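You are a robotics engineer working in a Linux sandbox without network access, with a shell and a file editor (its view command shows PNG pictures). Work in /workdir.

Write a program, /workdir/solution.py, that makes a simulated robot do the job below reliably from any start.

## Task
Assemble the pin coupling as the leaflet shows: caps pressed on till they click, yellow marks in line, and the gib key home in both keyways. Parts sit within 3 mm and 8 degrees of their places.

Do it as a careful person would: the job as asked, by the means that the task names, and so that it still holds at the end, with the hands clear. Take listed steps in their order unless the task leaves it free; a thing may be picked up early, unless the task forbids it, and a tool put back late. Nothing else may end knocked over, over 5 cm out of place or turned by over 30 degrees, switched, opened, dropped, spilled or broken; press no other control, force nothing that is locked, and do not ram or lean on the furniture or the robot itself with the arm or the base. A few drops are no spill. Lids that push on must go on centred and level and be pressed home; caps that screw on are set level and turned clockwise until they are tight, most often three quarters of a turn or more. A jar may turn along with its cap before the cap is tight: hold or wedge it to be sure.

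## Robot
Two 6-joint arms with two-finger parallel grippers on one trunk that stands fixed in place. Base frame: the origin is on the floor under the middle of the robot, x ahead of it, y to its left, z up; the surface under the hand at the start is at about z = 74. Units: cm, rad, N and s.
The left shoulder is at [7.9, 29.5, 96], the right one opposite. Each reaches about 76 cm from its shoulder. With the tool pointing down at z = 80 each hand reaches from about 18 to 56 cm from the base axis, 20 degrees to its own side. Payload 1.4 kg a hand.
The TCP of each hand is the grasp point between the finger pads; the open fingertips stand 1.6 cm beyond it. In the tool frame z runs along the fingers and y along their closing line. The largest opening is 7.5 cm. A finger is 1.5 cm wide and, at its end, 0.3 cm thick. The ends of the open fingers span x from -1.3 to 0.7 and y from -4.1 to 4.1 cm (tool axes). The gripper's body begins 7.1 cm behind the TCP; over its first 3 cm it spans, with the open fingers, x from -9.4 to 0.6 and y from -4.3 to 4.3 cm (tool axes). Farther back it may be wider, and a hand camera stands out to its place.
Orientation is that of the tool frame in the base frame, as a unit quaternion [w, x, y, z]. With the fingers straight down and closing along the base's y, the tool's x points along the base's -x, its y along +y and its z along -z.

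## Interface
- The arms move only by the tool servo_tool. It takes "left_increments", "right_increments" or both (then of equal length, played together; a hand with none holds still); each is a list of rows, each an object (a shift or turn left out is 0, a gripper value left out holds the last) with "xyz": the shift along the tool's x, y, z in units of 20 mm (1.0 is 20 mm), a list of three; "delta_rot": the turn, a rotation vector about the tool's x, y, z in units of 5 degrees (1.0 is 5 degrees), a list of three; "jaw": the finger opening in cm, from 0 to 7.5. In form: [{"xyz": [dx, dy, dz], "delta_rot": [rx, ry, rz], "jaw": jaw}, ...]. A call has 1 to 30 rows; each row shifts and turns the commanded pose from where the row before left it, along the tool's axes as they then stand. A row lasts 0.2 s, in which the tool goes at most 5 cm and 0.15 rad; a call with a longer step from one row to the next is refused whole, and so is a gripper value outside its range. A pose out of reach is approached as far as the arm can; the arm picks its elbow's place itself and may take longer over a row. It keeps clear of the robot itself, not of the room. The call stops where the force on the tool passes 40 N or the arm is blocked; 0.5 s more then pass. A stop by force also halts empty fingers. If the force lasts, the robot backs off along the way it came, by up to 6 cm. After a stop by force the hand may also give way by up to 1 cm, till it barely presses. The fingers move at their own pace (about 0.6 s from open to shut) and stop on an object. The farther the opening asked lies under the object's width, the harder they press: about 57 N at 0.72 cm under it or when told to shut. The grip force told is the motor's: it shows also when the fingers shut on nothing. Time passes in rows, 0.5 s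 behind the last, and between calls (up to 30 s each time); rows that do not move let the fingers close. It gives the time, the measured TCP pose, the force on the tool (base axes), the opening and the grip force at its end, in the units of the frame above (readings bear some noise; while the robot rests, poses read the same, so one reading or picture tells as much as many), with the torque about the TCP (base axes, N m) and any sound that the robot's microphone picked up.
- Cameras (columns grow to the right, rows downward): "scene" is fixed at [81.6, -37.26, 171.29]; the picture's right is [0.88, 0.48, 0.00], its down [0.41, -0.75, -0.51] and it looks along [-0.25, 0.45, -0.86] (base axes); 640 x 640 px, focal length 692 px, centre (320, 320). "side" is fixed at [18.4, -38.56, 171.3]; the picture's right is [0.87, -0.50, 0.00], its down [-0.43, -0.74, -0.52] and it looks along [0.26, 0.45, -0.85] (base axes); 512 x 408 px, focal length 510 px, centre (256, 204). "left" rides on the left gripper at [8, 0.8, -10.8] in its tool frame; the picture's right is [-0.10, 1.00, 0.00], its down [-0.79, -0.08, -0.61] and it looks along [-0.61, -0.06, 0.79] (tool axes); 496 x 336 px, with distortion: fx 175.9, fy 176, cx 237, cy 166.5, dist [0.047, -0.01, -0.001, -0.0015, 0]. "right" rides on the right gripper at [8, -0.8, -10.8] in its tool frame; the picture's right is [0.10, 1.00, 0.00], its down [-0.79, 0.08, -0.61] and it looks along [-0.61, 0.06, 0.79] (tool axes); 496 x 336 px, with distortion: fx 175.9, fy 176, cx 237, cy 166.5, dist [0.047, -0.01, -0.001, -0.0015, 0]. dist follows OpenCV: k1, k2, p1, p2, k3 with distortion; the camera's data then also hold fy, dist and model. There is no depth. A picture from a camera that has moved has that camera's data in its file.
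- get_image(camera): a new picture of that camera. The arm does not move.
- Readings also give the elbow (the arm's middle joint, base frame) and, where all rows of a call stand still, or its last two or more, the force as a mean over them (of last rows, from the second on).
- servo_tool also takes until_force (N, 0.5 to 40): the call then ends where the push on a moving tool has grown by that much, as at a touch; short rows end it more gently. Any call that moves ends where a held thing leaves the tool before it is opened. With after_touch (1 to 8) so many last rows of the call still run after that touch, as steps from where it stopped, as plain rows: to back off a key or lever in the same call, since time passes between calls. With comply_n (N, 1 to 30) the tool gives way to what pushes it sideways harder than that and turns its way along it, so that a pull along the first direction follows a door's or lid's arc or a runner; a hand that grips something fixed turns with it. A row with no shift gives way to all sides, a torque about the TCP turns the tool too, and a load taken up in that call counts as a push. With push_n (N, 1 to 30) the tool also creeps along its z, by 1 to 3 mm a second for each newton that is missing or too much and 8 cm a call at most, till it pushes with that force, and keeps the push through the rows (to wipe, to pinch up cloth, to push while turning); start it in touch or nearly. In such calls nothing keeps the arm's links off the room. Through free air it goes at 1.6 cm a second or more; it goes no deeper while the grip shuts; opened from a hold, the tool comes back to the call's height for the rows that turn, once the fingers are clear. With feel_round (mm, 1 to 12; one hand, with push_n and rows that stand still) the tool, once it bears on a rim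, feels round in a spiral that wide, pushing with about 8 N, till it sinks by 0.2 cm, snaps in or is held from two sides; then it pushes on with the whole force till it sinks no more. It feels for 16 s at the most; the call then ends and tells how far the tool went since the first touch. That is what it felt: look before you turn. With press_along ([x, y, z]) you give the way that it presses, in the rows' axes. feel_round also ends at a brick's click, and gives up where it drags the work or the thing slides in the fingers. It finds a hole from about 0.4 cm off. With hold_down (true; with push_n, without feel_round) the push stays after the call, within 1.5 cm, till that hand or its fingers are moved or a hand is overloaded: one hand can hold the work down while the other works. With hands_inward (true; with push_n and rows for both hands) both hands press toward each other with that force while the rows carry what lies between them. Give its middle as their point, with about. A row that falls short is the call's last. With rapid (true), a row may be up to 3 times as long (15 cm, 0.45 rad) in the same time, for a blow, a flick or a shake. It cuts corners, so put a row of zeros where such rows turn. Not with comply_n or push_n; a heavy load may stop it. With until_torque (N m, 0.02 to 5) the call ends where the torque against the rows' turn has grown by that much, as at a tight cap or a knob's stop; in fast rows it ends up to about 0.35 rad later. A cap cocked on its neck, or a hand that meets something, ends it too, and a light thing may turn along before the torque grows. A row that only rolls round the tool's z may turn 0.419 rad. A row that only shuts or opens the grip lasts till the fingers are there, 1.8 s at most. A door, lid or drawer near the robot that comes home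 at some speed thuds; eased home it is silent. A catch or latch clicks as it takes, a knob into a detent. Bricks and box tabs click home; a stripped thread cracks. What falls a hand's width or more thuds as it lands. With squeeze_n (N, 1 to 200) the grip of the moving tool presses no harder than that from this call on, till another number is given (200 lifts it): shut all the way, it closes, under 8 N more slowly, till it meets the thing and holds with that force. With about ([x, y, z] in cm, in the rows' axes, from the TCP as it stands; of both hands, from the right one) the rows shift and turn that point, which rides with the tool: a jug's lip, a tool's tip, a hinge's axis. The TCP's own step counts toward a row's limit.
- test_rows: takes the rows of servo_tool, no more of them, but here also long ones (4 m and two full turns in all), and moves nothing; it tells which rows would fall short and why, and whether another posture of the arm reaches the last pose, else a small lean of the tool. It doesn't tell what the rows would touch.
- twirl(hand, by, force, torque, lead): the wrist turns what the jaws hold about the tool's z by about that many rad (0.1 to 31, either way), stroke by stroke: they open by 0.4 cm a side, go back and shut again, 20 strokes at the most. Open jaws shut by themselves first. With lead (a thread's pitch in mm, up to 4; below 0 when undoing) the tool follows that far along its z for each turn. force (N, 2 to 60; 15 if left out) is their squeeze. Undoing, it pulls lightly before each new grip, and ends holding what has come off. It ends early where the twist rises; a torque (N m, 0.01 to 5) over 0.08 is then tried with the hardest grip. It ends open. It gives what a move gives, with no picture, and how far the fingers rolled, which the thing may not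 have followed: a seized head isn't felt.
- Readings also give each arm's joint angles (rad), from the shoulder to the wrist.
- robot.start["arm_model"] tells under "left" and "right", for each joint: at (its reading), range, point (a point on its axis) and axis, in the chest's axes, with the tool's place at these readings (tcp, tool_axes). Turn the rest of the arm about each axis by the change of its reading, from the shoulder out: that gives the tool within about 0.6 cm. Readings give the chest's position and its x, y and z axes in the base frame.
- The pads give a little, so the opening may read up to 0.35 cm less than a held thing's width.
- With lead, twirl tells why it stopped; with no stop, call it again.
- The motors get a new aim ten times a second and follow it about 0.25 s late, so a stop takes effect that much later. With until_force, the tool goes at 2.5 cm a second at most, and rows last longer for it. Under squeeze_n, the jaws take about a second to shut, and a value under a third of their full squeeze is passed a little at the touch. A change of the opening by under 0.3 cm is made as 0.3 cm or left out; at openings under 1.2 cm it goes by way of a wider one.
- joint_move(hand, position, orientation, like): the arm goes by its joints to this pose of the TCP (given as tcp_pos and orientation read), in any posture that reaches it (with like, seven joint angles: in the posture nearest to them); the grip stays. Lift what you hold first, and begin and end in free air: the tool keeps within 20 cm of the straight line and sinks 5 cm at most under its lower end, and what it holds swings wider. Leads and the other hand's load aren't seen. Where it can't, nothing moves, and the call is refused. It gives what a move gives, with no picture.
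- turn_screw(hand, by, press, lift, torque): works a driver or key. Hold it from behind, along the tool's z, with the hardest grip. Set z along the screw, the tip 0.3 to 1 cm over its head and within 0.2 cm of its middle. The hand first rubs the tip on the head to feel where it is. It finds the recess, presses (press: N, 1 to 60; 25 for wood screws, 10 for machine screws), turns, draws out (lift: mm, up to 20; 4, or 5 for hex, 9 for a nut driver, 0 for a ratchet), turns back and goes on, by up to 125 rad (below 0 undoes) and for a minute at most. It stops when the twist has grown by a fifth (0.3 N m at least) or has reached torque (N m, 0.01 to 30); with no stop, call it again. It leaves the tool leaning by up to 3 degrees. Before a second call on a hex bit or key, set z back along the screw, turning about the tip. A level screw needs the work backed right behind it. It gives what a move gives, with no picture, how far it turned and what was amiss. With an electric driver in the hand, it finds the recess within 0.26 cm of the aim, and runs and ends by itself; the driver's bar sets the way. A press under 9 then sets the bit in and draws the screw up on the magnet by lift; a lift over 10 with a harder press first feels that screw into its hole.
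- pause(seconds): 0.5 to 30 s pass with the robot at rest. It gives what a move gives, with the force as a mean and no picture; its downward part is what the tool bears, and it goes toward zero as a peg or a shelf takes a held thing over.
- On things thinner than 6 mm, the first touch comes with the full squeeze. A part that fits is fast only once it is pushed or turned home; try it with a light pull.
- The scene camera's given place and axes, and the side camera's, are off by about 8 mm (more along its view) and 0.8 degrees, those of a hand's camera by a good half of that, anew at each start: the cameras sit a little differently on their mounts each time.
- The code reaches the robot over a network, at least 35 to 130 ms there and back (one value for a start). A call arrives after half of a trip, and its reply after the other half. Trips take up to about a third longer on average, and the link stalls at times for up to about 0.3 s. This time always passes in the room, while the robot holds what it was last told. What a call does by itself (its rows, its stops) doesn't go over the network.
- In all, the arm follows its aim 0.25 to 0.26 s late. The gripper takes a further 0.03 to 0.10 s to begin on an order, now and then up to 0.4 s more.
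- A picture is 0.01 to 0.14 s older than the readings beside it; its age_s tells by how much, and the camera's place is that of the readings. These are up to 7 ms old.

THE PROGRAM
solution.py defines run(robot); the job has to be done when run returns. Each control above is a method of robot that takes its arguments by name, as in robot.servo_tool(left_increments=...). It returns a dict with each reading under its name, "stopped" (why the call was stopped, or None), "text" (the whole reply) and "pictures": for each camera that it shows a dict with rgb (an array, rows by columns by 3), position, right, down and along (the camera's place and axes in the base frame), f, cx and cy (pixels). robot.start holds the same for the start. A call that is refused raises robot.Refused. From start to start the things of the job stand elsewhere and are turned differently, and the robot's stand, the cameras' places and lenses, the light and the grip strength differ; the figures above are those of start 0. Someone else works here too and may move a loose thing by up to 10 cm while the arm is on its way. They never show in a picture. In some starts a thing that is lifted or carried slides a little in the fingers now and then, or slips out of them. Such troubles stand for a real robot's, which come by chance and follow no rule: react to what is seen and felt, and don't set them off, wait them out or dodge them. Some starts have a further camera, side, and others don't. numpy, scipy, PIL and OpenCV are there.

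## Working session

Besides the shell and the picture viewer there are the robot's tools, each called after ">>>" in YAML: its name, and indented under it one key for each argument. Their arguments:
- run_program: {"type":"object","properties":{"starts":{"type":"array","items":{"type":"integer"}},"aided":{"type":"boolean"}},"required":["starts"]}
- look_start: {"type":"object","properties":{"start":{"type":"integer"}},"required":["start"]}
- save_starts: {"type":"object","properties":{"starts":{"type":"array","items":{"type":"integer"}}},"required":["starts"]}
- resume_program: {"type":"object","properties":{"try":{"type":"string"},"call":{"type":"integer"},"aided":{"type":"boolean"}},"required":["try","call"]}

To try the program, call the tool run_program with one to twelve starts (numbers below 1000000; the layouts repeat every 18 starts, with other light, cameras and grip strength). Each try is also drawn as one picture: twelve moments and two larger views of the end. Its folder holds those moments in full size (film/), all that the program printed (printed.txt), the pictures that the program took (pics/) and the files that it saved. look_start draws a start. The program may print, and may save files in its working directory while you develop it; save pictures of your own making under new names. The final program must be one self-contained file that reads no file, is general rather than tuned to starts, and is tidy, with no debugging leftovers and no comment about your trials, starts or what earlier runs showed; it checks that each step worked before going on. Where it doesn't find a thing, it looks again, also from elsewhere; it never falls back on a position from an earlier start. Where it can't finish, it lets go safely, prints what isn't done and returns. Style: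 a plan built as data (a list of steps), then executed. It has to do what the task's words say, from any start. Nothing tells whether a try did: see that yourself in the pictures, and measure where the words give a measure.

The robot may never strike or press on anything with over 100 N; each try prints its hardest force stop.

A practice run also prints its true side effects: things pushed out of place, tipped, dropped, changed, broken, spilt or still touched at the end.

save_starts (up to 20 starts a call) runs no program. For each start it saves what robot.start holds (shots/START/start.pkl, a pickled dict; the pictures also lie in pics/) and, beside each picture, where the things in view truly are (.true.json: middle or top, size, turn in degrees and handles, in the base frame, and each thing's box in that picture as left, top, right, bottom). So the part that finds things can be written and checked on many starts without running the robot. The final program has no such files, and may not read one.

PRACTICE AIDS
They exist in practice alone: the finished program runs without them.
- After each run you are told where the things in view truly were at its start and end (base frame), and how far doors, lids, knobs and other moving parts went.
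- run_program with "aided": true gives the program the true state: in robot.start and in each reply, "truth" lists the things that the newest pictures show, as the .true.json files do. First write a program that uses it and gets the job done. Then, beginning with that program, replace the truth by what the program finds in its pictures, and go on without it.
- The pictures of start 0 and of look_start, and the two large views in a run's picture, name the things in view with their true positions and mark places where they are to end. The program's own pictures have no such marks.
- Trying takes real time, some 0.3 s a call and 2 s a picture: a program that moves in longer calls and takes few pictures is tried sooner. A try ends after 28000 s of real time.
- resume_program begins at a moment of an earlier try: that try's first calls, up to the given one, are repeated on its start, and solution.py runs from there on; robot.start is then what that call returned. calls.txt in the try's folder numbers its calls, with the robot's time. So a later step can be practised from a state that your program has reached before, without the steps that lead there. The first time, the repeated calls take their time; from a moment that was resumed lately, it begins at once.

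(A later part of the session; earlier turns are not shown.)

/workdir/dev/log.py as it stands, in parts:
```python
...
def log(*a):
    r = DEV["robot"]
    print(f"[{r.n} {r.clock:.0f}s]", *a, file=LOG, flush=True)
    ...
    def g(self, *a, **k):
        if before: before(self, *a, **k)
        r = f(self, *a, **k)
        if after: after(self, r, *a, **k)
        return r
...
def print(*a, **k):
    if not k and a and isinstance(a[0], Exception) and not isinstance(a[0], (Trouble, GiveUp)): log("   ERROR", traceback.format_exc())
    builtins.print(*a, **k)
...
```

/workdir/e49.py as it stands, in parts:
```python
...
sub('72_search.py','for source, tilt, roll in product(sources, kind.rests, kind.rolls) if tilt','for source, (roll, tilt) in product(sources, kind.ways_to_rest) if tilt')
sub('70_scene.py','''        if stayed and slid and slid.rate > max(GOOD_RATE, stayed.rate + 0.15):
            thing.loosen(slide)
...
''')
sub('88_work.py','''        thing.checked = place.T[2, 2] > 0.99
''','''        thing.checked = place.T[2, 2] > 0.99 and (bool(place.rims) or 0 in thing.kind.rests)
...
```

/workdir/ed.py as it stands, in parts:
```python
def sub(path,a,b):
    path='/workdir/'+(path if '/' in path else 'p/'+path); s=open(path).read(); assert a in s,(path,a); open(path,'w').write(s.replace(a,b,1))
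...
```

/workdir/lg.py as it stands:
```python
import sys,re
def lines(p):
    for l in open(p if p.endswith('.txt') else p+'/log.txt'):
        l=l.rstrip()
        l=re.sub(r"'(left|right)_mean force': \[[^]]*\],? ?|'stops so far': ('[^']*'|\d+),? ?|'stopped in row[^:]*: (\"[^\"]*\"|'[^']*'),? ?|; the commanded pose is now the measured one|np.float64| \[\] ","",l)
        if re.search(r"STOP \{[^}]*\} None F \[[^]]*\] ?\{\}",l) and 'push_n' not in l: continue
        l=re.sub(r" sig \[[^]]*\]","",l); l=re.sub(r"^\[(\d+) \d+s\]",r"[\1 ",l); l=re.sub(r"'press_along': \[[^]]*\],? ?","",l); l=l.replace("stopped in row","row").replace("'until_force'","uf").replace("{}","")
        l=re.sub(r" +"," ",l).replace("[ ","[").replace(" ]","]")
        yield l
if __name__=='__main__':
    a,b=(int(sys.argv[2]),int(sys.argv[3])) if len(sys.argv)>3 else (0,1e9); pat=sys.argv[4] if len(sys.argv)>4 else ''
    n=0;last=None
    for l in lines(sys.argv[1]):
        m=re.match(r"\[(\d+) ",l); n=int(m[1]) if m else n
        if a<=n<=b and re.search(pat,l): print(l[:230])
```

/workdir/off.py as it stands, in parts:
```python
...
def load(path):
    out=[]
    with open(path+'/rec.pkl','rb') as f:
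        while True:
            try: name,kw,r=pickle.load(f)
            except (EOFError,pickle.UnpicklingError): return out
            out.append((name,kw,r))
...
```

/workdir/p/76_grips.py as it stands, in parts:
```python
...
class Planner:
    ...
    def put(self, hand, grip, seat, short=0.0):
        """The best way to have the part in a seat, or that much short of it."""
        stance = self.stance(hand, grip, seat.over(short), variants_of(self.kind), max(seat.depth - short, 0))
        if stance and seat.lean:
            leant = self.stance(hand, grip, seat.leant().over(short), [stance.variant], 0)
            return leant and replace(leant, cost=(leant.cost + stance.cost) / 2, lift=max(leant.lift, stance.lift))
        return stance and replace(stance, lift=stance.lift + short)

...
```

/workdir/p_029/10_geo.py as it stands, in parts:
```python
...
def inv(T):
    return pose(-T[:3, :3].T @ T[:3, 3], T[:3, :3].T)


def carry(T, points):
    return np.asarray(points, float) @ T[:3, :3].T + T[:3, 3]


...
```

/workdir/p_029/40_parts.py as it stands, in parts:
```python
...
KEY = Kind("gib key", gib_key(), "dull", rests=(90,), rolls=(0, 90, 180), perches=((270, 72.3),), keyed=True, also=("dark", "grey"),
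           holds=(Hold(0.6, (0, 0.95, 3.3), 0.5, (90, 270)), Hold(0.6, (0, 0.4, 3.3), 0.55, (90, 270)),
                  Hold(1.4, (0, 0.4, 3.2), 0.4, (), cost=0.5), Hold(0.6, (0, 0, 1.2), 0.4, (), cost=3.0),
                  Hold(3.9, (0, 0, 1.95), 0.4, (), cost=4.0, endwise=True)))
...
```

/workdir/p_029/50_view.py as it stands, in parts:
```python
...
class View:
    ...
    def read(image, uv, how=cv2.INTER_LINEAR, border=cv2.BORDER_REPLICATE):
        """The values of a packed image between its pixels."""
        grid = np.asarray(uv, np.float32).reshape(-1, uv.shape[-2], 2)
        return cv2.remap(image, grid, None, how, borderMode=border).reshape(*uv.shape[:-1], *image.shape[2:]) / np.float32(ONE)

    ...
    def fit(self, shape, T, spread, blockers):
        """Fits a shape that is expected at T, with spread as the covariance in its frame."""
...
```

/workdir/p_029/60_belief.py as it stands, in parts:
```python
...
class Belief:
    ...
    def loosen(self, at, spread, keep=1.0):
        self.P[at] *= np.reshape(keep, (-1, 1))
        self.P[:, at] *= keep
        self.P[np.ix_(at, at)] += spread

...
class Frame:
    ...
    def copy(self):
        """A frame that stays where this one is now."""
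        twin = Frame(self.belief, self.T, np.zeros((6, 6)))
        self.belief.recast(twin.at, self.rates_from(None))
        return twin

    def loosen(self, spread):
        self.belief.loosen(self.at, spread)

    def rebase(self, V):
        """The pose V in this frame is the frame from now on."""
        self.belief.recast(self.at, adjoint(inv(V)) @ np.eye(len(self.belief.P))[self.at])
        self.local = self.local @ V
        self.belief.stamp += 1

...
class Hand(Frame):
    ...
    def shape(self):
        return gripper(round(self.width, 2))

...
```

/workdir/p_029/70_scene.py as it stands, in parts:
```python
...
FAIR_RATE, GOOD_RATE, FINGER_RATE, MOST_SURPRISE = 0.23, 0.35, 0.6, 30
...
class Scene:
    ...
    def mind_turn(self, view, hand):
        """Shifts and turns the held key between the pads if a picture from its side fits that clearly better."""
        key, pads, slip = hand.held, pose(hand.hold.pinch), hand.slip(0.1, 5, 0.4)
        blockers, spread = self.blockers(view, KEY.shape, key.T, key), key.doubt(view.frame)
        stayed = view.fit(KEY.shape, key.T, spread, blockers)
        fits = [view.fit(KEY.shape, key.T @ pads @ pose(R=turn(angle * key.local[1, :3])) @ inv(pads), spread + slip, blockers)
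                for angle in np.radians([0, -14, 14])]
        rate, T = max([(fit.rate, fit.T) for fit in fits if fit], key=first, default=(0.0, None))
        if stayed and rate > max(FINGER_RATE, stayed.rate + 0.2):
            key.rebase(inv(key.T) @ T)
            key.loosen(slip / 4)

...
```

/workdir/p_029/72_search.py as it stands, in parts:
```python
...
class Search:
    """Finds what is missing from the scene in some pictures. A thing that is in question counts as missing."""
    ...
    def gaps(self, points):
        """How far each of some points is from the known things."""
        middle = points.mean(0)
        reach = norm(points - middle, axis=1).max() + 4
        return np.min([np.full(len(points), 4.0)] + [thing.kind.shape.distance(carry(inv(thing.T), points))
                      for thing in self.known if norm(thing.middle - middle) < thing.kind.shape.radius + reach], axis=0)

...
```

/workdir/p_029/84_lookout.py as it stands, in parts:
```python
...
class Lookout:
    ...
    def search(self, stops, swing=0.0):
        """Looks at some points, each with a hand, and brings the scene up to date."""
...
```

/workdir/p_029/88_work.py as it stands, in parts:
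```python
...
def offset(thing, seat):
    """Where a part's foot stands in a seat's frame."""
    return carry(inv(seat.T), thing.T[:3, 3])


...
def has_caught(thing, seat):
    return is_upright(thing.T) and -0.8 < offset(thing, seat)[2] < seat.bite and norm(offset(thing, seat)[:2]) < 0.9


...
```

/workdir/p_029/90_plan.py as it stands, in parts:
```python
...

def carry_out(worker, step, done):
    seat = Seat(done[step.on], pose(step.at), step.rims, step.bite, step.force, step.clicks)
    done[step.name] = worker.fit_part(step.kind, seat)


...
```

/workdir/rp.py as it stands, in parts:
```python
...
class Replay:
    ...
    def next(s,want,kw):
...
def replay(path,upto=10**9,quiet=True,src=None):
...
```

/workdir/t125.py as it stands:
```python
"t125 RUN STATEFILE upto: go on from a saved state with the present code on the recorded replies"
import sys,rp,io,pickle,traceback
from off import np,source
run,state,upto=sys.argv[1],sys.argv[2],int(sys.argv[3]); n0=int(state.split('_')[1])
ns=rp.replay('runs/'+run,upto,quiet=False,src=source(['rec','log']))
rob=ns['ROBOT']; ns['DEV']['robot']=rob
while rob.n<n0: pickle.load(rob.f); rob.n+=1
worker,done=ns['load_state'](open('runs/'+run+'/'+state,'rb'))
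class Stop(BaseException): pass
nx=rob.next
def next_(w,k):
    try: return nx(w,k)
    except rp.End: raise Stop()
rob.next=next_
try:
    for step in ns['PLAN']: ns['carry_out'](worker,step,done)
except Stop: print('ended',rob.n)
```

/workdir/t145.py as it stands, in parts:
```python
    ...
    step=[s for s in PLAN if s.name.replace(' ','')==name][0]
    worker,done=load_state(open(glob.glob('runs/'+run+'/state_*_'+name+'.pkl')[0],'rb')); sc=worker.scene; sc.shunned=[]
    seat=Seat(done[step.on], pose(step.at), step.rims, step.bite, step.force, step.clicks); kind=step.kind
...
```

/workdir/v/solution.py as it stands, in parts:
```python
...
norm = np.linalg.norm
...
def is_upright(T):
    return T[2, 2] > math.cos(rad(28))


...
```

View /workdir/v/a1.png

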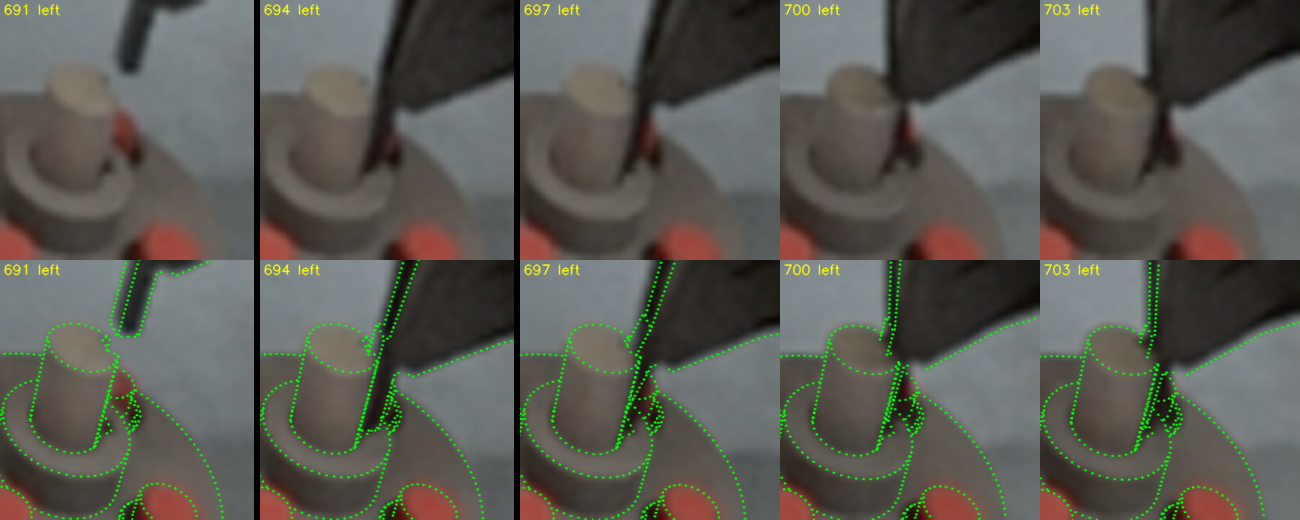

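View /workdir/v/a2.png

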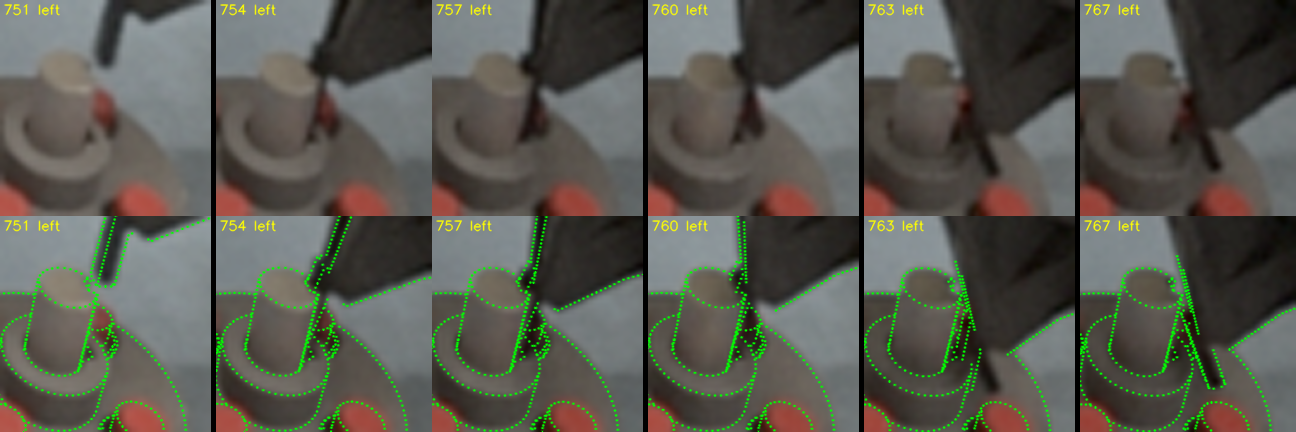

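```bash
cd /workdir && python3 - <<'E'
import glob,re
for f in sorted(glob.glob('runs/02[0379]_*/log.txt')+glob.glob('runs/019_*/log.txt')):
    L=open(f).read().split('\n'); put=''
    for i,l in enumerate(L):
        if ' PUT ' in l: put='hub' if 'upper half' in l else 'rack' if 'rack' in l else 'table'
        if 'TURNED' in l:
            nxt=next((x for x in L[i+1:] if 'obs off' in x),'')
            after=next((x for x in L[i+1:] if 'insert ->' in x or 'TROUBLE' in x),'')
            sq=lambda s:re.sub(r'\s+',' ',s)
            print(f[5:17],put,sq(l)[:60],'|',sq(re.sub(r'^\[[^]]*\]','',nxt.split('sig')[0]))[8:],'|',sq(re.sub(r'^\[[^]]*\]','',after))[:24])
E
```

```text
023_start164 hub [727 747s] TURNED [ -0.12 -5.01 2.32 -11.81 0.04 -0.08] |  [-0.22 4.72 31.15] lean 12.6 yaw -1.1  |  insert -> False {'feel'
023_start164 hub [740 756s] TURNED [ 0.02 7.78 -2.82 14.09 0.07 0.13] |  [-2.82 -6.51 72.61] lean 15.0 yaw 0.2  |  insert -> False {'feel'
023_start164 hub [749 762s] TURNED [-0.05 -2.78 1. -6.12 -0.03 -0.09] |  [ 0.38 3.5 30.69] lean 5.8 yaw 0.8  |  insert -> False {'feel'
023_start164 hub [774 787s] TURNED [-0.15 -3.04 1.69 -8.18 0.09 -0.11] |  [-0.44 4.19 32.68] lean 8.1 yaw -0.1  |  insert -> False {'feel'
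023_start164 rack [793 820s] TURNED [-0.21 9.76 2.16 8.64 -0.15 -0.18] |  [-6.06 -7.72 28.02] lean 9.7 yaw -0.1  |  insert -> False {'feel'
023_start164 rack [815 835s] TURNED [-0.07 4.97 -0.59 8.6 0.05 0.04] |  [-3.54 -4.93 19.35] lean 7.7 yaw 0.2  |  insert -> True {'feel':
023_start164 hub [852 902s] TURNED [ -0.42 0.53 1.75 -13.57 0.04 -0.28] |  [ 2.11 1.29 75.16] lean 15.2 yaw -0.3  |  TROUBLE no room to put 
023_start164 hub [898 962s] TURNED [ 0.03 -1.58 0.44 -4.99 -0.06 -0.05] |  [ 0.39 2.51 30.6 ] lean 6.5 yaw -0.5  |  insert -> False {'feel'
023_start165 hub [707 780s] TURNED [ -0.2 -3.71 2.42 -10.9 0.27 0.14] |  [ 0.82 4.27 27.15] lean 12.0 yaw -0.0  |  insert -> False {'feel'
023_start169 hub [711 718s] TURNED [-0.2 7.5 1.52 0.15 0. -0.21] |  [ 7.04 -8.46 74.46] lean 0.4 yaw -0.7  |  TROUBLE no room to put 
023_start169 rack [716 730s] TURNED [ 0.17 -7.01 -0.6 -1.02 0.01 0.02] |  [ 4.07 4.36 21.61] lean 1.1 yaw 0.7  |  insert -> True {'feel':
023_start169 hub [753 763s] TURNED [-0.18 14.59 5.1 5.37 -0.01 -0.18] |  [ -0.21 -15.88 79.29] lean 5.7 yaw -0.8  |  TROUBLE no room to put 
023_start169 rack [758 774s] TURNED [ 0.13 -11.28 -4.97 -3.54 0.09 0.01] |  [ 8.22 2.19 25.4 ] lean 3.7 yaw 1.7  |  insert -> True {'feel':
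023_start170 hub [748 784s] TURNED [-0.15 5.68 2.84 -1.04 0.04 -0.04] |  [-0.34 -6.31 75.46] lean 0.7 yaw -0.0  |  insert -> False {'feel'
027_start173 rack [772 866s] TURNED [-0.33 -2.93 2.32 7.61 -0.16 0.11] |  [-1.38 4.07 27.69] lean 6.9 yaw 0.2  |  insert -> True {'feel':
027_start173 hub [804 907s] TURNED [ -0.07 -4.31 0.19 -10.38 -0.03 -0.16] |  [ 4.02 3.49 76.97] lean 10.9 yaw -0.1  |  TROUBLE no room to put 
027_start173 rack [808 914s] TURNED [ -0.24 2.05 3.71 -16.82 0.18 -0.25] |  [-6.51 -1.13 28.91] lean 17.3 yaw 0.4  |  TROUBLE no room to put 
027_start173 rack [987 1150s] TURNED [-0.05 -7.87 1.79 -7.39 -0.06 0.02] |  [-4.92 9.07 3.05] lean 10.6 yaw 0.2  |  insert -> False {'feel'
027_start173 rack [1075 1272s] TURNED [-0.57 9.01 1.25 16.82 0.66 -0.01] |  [ -1.26 -10.87 27.77] lean 17.8 yaw -0.1  |  insert -> True {'feel':
027_start173 hub [1190 1443s] TURNED [-0.08 -4.35 1.01 -8.76 0.09 -0.05] |  [ 8.29 2.28 33.76] lean 8.8 yaw -0.1  |  insert -> False {'feel'
027_start173 hub [1328 1605s] TURNED [ 0.06 -2.74 3.82 -1.05 0.03 -0.03] |  [ 3.67 0.75 72.33] lean 0.4 yaw -0.1  |  insert -> True {'feel':
027_start177 hub [818 896s] TURNED [ 0.33 3.97 0.15 13.86 -0.13 -0.02] |  [-0.55 -5.27 72.77] lean 14.1 yaw 0.5  |  insert -> True {'feel':
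029_start185 hub [697 764s] TURNED [-0.12 -5.31 1.81 -9.44 0.2 0.01] |  [-0.12 4.74 31.53] lean 11.4 yaw 0.2  |  insert -> False {'feel'
029_start185 rack [712 783s] TURNED [ 0.21 8.23 0.48 13.35 -0.37 0. ] |  [-2.75 -9.55 22.19] lean 14.3 yaw 0.4  |  insert -> True {'feel':
029_start185 hub [754 822s] TURNED [-0.12 -2.06 1.01 -6.63 0.17 0.03] |  [ 0.47 3.18 32.94] lean 7.3 yaw 0.4  |  insert -> True {'feel':
029_start185 hub [757 824s] TURNED [-0.09 -4.22 1.93 -9.41 0.13 0.03] |  [ 0.64 3.42 30.57] lean 8.7 yaw 0.5  |  insert -> True {'feel':
029_start185 hub [760 825s] TURNED [-0.04 -4.16 0.44 -4.81 0.1 0. ] |  [ 0.28 3.9 30.79] lean 5.0 yaw -0.2  |  insert -> True {'feel':
029_start185 hub [767 832s] TURNED [ 0.12 11.97 -0.73 20.19 -0.26 -0.12] |  [ -0.98 -20.85 9.38] lean 22.9 yaw -1.2  |  TROUBLE the gib key isn
029_start188 hub [809 869s] TURNED [-0.06 -5.5 2.8 -6.12 0.13 -0.03] |  [-0.94 4.4 75.59] lean 6.7 yaw 0.1  |  insert -> True {'feel':
029_start194 rack [739 823s] TURNED [-0.27 -2.07 1.83 0.04 0.17 -0.01] |  [ 0.25 3.57 20.92] lean 0.2 yaw 0.1  |  insert -> True {'feel':
```

```bash
cd /workdir && python3 - <<'E'
import glob,re,math
for where in ('upper half',):
  out=[]
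  for f in sorted(glob.glob('runs/02[0379]_*/log.txt')+glob.glob('runs/01[79]_*/log.txt')):
    L=open(f).read().split('\n'); put=''; last=None
    for i,l in enumerate(L):
        if ' PUT ' in l: put=l
        if 'obs off' in l: last=[float(x) for x in re.search(r'obs off \[([^]]*)\]',l).group(1).split()]
        if 'insert -> True' in l and 'gib key' in put and where in put: out.append((round(math.hypot(*last[:2]),1),f[5:17],last[2]))
  print(len(out),sorted(out)[-8:])
E
cat > e51.py <<'E'
from ed import *
sub('70_scene.py','''        """Shifts and turns the held key between the pads if a picture from its side fits that clearly better."""
''','''        """Shifts and turns the held key between the pads if a picture from its side fits that clearly better,
        unless that would put it into another thing."""
''')
sub('70_scene.py','''        rate, T = max([(fit.rate, fit.T) for fit in fits if fit], key=first, default=(0.0, None))
        if stayed and rate > max(FINGER_RATE, stayed.rate + 0.2):
''','''        rate, T = max([(fit.rate, fit.T) for fit in fits if fit], key=first, default=(0.0, None))
        if stayed and rate > max(FINGER_RATE, stayed.rate + 0.2) and Search(self, [view], key).gaps(carry(T, KEY.shape.skin)).min() > -0.08:
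''')
E
python3 e51.py
cat > t146.py <<'E'
"t146 RUN...: turns of the key with the gap of the turned pose"
import sys,rp,glob,pickle,numpy as np
for run in sys.argv[1:]:
    state=glob.glob('runs/'+run+'/state_*_gibkey.pkl')[0]; n0=int(state.split('/')[-1].split('_')[1])
    ns=rp.replay('runs/'+run); rob=ns['ROBOT']; ns['DEV']['robot']=rob
    while rob.n<n0: pickle.load(rob.f); rob.n+=1
    worker,done=ns['load_state'](open(state,'rb')); S=ns['Scene']; old=S.mind_turn
    def mt(self,view,hand):
        was=hand.held.local.copy(); g=lambda: ns['Search'](self,[view],hand.held).gaps(ns['carry'](hand.held.T,ns['KEY'].shape.skin)).min(); g0=g(); old(self,view,hand)
        if abs(was-hand.held.local).max()>1e-6: print(run,rob.n,'gap before %.2f after %.2f'%(g0,g()),flush=True)
    S.mind_turn=mt
    class Stop(BaseException): pass
    nx=rob.next
    def next_(w,k):
        try:
            if rob.n>n0+110: raise Stop()
            return nx(w,k)
        except rp.End: raise Stop()
    rob.next=next_
    try:
        for step in ns['PLAN']: ns['carry_out'](worker,step,done)
    except Stop: pass
E
(timeout 100 python3 -W ignore t146.py 029_start185 023_start165 > v/o1.txt 2>&1 &) ; timeout 100 python3 -W ignore t146.py 023_start164 029_start194 2>&1 | tail; sleep 3; tail v/o1.txt
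```

```text
63 [(4.0, '019_start137', 5.75), (4.3, '019_start142', 11.21), (4.3, '027_start174', 2.4), (4.5, '017_start128', 6.28), (4.7, '017_start124', 9.59), (4.7, '019_start141', 8.08), (5.2, '027_start183', 11.97), (8.7, '029_start185', 7.42)]
023_start164 727 gap before -0.17 after -0.61
023_start164 740 gap before 1.69 after 1.41
023_start164 749 gap before -0.36 after -0.62
023_start164 774 gap before -0.43 after -0.72
023_start164 793 gap before 1.12 after 1.32
029_start194 739 gap before 0.48 after 0.67
029_start185 697 gap before -0.17 after -0.69
029_start185 712 gap before 0.72 after 0.71
029_start185 754 gap before -0.38 after -0.58
029_start185 757 gap before -0.26 after -0.68
029_start185 760 gap before -0.25 after -0.66
029_start185 767 gap before -0.34 after 0.28
023_start165 707 gap before -0.25 after -0.62
```

```bash
cd /workdir && python3 - <<'E'
import glob,re,math
out=[]
for f in sorted(glob.glob('runs/02[0379]_*/log.txt')+glob.glob('runs/01[79]_*/log.txt')):
    L=open(f).read().split('\n'); put=''; last=None
    for i,l in enumerate(L):
        if ' PUT ' in l: put=l
        if 'obs off' in l: last=[float(x) for x in re.search(r'obs off \[([^]]*)\]',l).group(1).split()]
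        if 'insert -> True' in l and '()' not in put: out.append((round(math.hypot(*last[:2]),1),f[5:17],put.split('PUT ')[1][:6],put[-8:],last[2]))
print(len(out)); [print(o) for o in sorted(out)[-14:]]
E
cat > e52.py <<'E'
from ed import *
sub('70_scene.py','''        unless that would put it into another thing."""''','''        unless that would push it into another thing."""''')
sub('70_scene.py','''        if stayed and rate > max(FINGER_RATE, stayed.rate + 0.2) and Search(self, [view], key).gaps(carry(T, KEY.shape.skin)).min() > -0.08:
            key.rebase(inv(key.T) @ T)
            key.loosen(slip / 4)
''','''        if stayed and rate > max(FINGER_RATE, stayed.rate + 0.2):
            before, after = (Search(self, [view], key).gaps(carry(P, KEY.shape.skin)).min() for P in (key.T, T))
            if after > min(before, 0) - 0.08:
                key.rebase(inv(key.T) @ T)
                key.loosen(slip / 4)
''')
E
python3 e52.py; sed -n '/def mind_turn/,/def near/p' p/70_scene.py
```

```text
1431
(4.7, '019_start141', 'gib ke', 'per half', 8.08)
(4.7, '019_start146', 'washer', '.7,) pin', -1.29)
(4.8, '029_start190', 'buffer', '.3,) pin', 17.11)
(4.9, '029_start193', 'cap [5', '.6,) pin', 0.95)
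(5.0, '017_start135', 'cap [5', '.6,) pin', 1.74)
(5.2, '027_start183', 'gib ke', 'per half', 11.97)
(5.4, '027_start173', 'washer', '.7,) pin', -0.17)
(5.8, '017_start133', 'washer', '.7,) pin', -0.46)
(6.5, '019_start143', 'cap [4', '.6,) pin', 4.33)
(7.4, '029_start184', 'cap [5', '.6,) pin', 1.05)
(7.5, '027_start173', 'gib ke', 'pin rack', 1.63)
(7.7, '019_start137', 'gib ke', 'pin rack', -0.06)
(8.5, '023_start164', 'gib ke', 'pin rack', -0.72)
(8.7, '029_start185', 'gib ke', 'per half', 7.42)
    def mind_turn(self, view, hand):
        """Shifts and turns the held key between the pads if a picture from its side fits that clearly better,
        unless that would push it into another thing."""
        key, pads, slip = hand.held, pose(hand.hold.pinch), hand.slip(0.1, 5, 0.4)
        blockers, spread = self.blockers(view, KEY.shape, key.T, key), key.doubt(view.frame)
        stayed = view.fit(KEY.shape, key.T, spread, blockers)
        fits = [view.fit(KEY.shape, key.T @ pads @ pose(R=turn(angle * key.local[1, :3])) @ inv(pads), spread + slip, blockers)
                for angle in np.radians([0, -14, 14])]
        rate, T = max([(fit.rate, fit.T) for fit in fits if fit], key=first, default=(0.0, None))
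        if stayed and rate > max(FINGER_RATE, stayed.rate + 0.2):
            before, after = (Search(self, [view], key).gaps(carry(P, KEY.shape.skin)).min() for P in (key.T, T))
            if after > min(before, 0) - 0.08:
                key.rebase(inv(key.T) @ T)
                key.loosen(slip / 4)

    def near(self, point, reach):
```

```bash
cd /workdir && for r in 187:170:200 187:660:720 188:745:775 191:715:740 192:790:812 193:660:712; do IFS=: read s a b <<< "$r"; echo "== $s"; python3 -W ignore lg.py runs/029_start$s $a $b 'PICK|PUT|TROUBLE|insert|picked|TURNED|AGAIN' | cut -c1-130 | uniq | head -12; done
```

```text
== 187
[174 insert -> True {'feel': False}
[181 PICK pin [32.66 26.36 74.01] right tilt 40 head 60 open 2.4 cost 1.1
[182 TROUBLE no way for the right hand
[182 PICK pin [32.66 26.36 74.01] left tilt 33 head -45 open 2.4 cost 0.6
[191 picked w 0.87 grip err mm/deg [0.01 0. -0.3 -0. -0.04 0.39]
[193 PUT pin [48.39 -13.05 77.89] (1.3,) lower half
== 187
[680 insert -> False {'feel': True}
[702 insert -> False {'feel': True}
[703 TROUBLE the cap doesn't go in
[703 PUT cap [36. 0. 74.] () None
[710 insert -> True {'feel': False}
[713 PICK cap [36.78 0.63 74.] right tilt 15 head 45 open 3.0 cost 0.9
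== 188
[747 picked w 0.48 grip err mm/deg [0. -0.71 1.15 -0.35 0. 0.]
[749 PUT gib key [41.37 -17.28 81.16] (5.9, 2.5) upper half
[768 insert -> False {'feel': False}
[769 TROUBLE no room to put the gib key in as it is held
[769 PUT gib key [28.38 3.74 74.64] (1.4,) pin rack
== 191
[720 PICK gib key [59.54 6.41 74.55] right tilt 63 head 82 open 2.57 cost 3.6
[729 TROUBLE the right hand can't reach that far
[729 PICK gib key [59.46 6.54 74.54] left tilt 32 head -66 open 2.57 cost 2.1
== 192
[794 PICK gib key [38. 24.05 74.67] right tilt 62 head 61 open 3.1 cost 3.2
[806 TROUBLE the fingers missed the gib key
== 193
[661 PICK upper half [59.77 -37.31 73.93] right tilt 25 head -24 open 5.2 cost 0.6
[670 picked w 3.74 grip err mm/deg [0.51 -0.29 0.73 0.18 0.3 0.18]
[673 PUT upper half [36. 0. 74.] () None
[674 TROUBLE the upper half left the fingers
[688 PICK upper half [59.88 -36.42 74.] right tilt 40 head -82 open 5.2 cost 2.6
[701 picked w 3.74 grip err mm/deg [-0. -0.08 -1.42 0.01 -0. 0.65]
[704 PUT upper half [51.26 -0.78 80.15] (2.75, 1.5) lower half
[705 TROUBLE the upper half left the fingers
```

```bash
cd /workdir && cat > e53.py <<'E'
from ed import *
sub('88_work.py','''    return is_upright(thing.T) and -0.8 < offset(thing, seat)[2] < seat.bite and norm(offset(thing, seat)[:2]) < 0.9
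''','''    beside = 0.7 if thing.kind.keyed and not seat.lean else 0.9
    return is_upright(thing.T) and -0.8 < offset(thing, seat)[2] < seat.bite and norm(offset(thing, seat)[:2]) < beside
''')
E
python3 e53.py; timeout 60 python3 -W ignore t125.py 029_start185 $(basename runs/029_start185/state_*_gibkey.pkl) 700 2>&1 | cut -c1-150 | tail -5;  timeout 60 python3 -W ignore t125.py 027_start177 $(basename runs/027_start177/state_*_gibkey.pkl) 820 2>&1 | grep -E "TURNED|ERROR|ended|DIVERG" | cut -c1-150; python3 build.py && cp solution.py v/final_030.py && rm -rf p_030 && cp -r p p_030 && sed -n 1,24p solution.py && grep -n "open(\|pickle\|DEV\|log(\|truth" solution.py | head; grep -n "print(" solution.py; python3 -c "
import ast,sys,re
src=open('solution.py').read(); t=ast.parse(src)
names=[n.name for n in ast.walk(t) if isinstance(n,(ast.FunctionDef,ast.ClassDef))]+[a.asname or a.name for n in t.body if isinstance(n,(ast.Import,ast.ImportFrom)) for a in n.names]+[x.id for n in t.body if isinstance(n,ast.Assign) for y in n.targets for x in ast.walk(y) if isinstance(x,ast.Name)]
print('unused',[n for n in set(names) if len(re.findall(r'\b'+re.escape(n)+r'\b',src))<2])"
```

```text
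[691 760s]   obs off [ 0.93 -0.87 66.25] lean 0.6 yaw 0.3 sig [0.13 0.36 0.26] low:0.69/1 upp:0.69/1 gib:0.86/1 | low:0.72/1 upp:0.68/3 gib:0.94/3
[694 762s]   obs off [-1.78 -1.05 28.58] lean 1.1 yaw 0.2 sig [0.1  0.36 0.23] low:0.74/0 upp:0.67/4 gib:0.40/1 | low:0.73/1 upp:0.69/1 gib:0.55/0
[697 764s]   obs off [-0.32 -0.89 29.27] lean 1.4 yaw 0.2 sig [0.1  0.36 0.25] low:0.72/0 upp:0.66/3 gib:0.82/1 | low:0.73/1 upp:0.69/1 gib:0.42/1
[700 765s]   obs off [ 1.3  -4.71 28.8 ] lean 9.7 yaw 0.5 sig [0.12 0.45 0.38] low:0.70/0 upp:0.66/1 gib:0.86/0 | low:0.72/2 upp:0.66/1 gib:0.39/1
ended 701
[818 896s]    TURNED [ 0.33  3.99  0.15 13.89 -0.14 -0.02]
ended 821
2932 lines
"""Assembles the pin coupling in the leaflet's order.

One Kalman filter holds the poses of all things and cameras and the arms' own errors. It is fed by
fitting the things' outlines to the pictures. Each part is gripped, lined up over its seat by sight,
pushed home and looked at again before the next step. Lengths are in cm, angles in rad.
"""
import math
from contextlib import contextmanager
from dataclasses import dataclass, replace
from functools import cached_property, lru_cache, partial
from itertools import compress, islice, permutations, product, takewhile

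import cv2
import numpy as np
from scipy.linalg import block_diag
from scipy.ndimage import map_coordinates
from scipy.spatial import ConvexHull
from scipy.spatial.distance import cdist
from scipy.spatial.transform import Rotation

rad, deg = math.radians, math.degrees
norm = np.linalg.norm
X, Y, Z = np.eye(3)

376:        rims, lines = self.samples(1.25 ** round(math.log(step, 1.25)))
737:        r, g, b = np.moveaxis(np.log(cv2.GaussianBlur(self.balanced(), (0, 0), 0.8) + 0.073), -1, 0)
2858:                print(trouble)
2868:                print(trouble)
2928:        print(reason)
2932:        print("Not done: " + ", ".join(left) if left else "The coupling is assembled.")
unused ['run']
```

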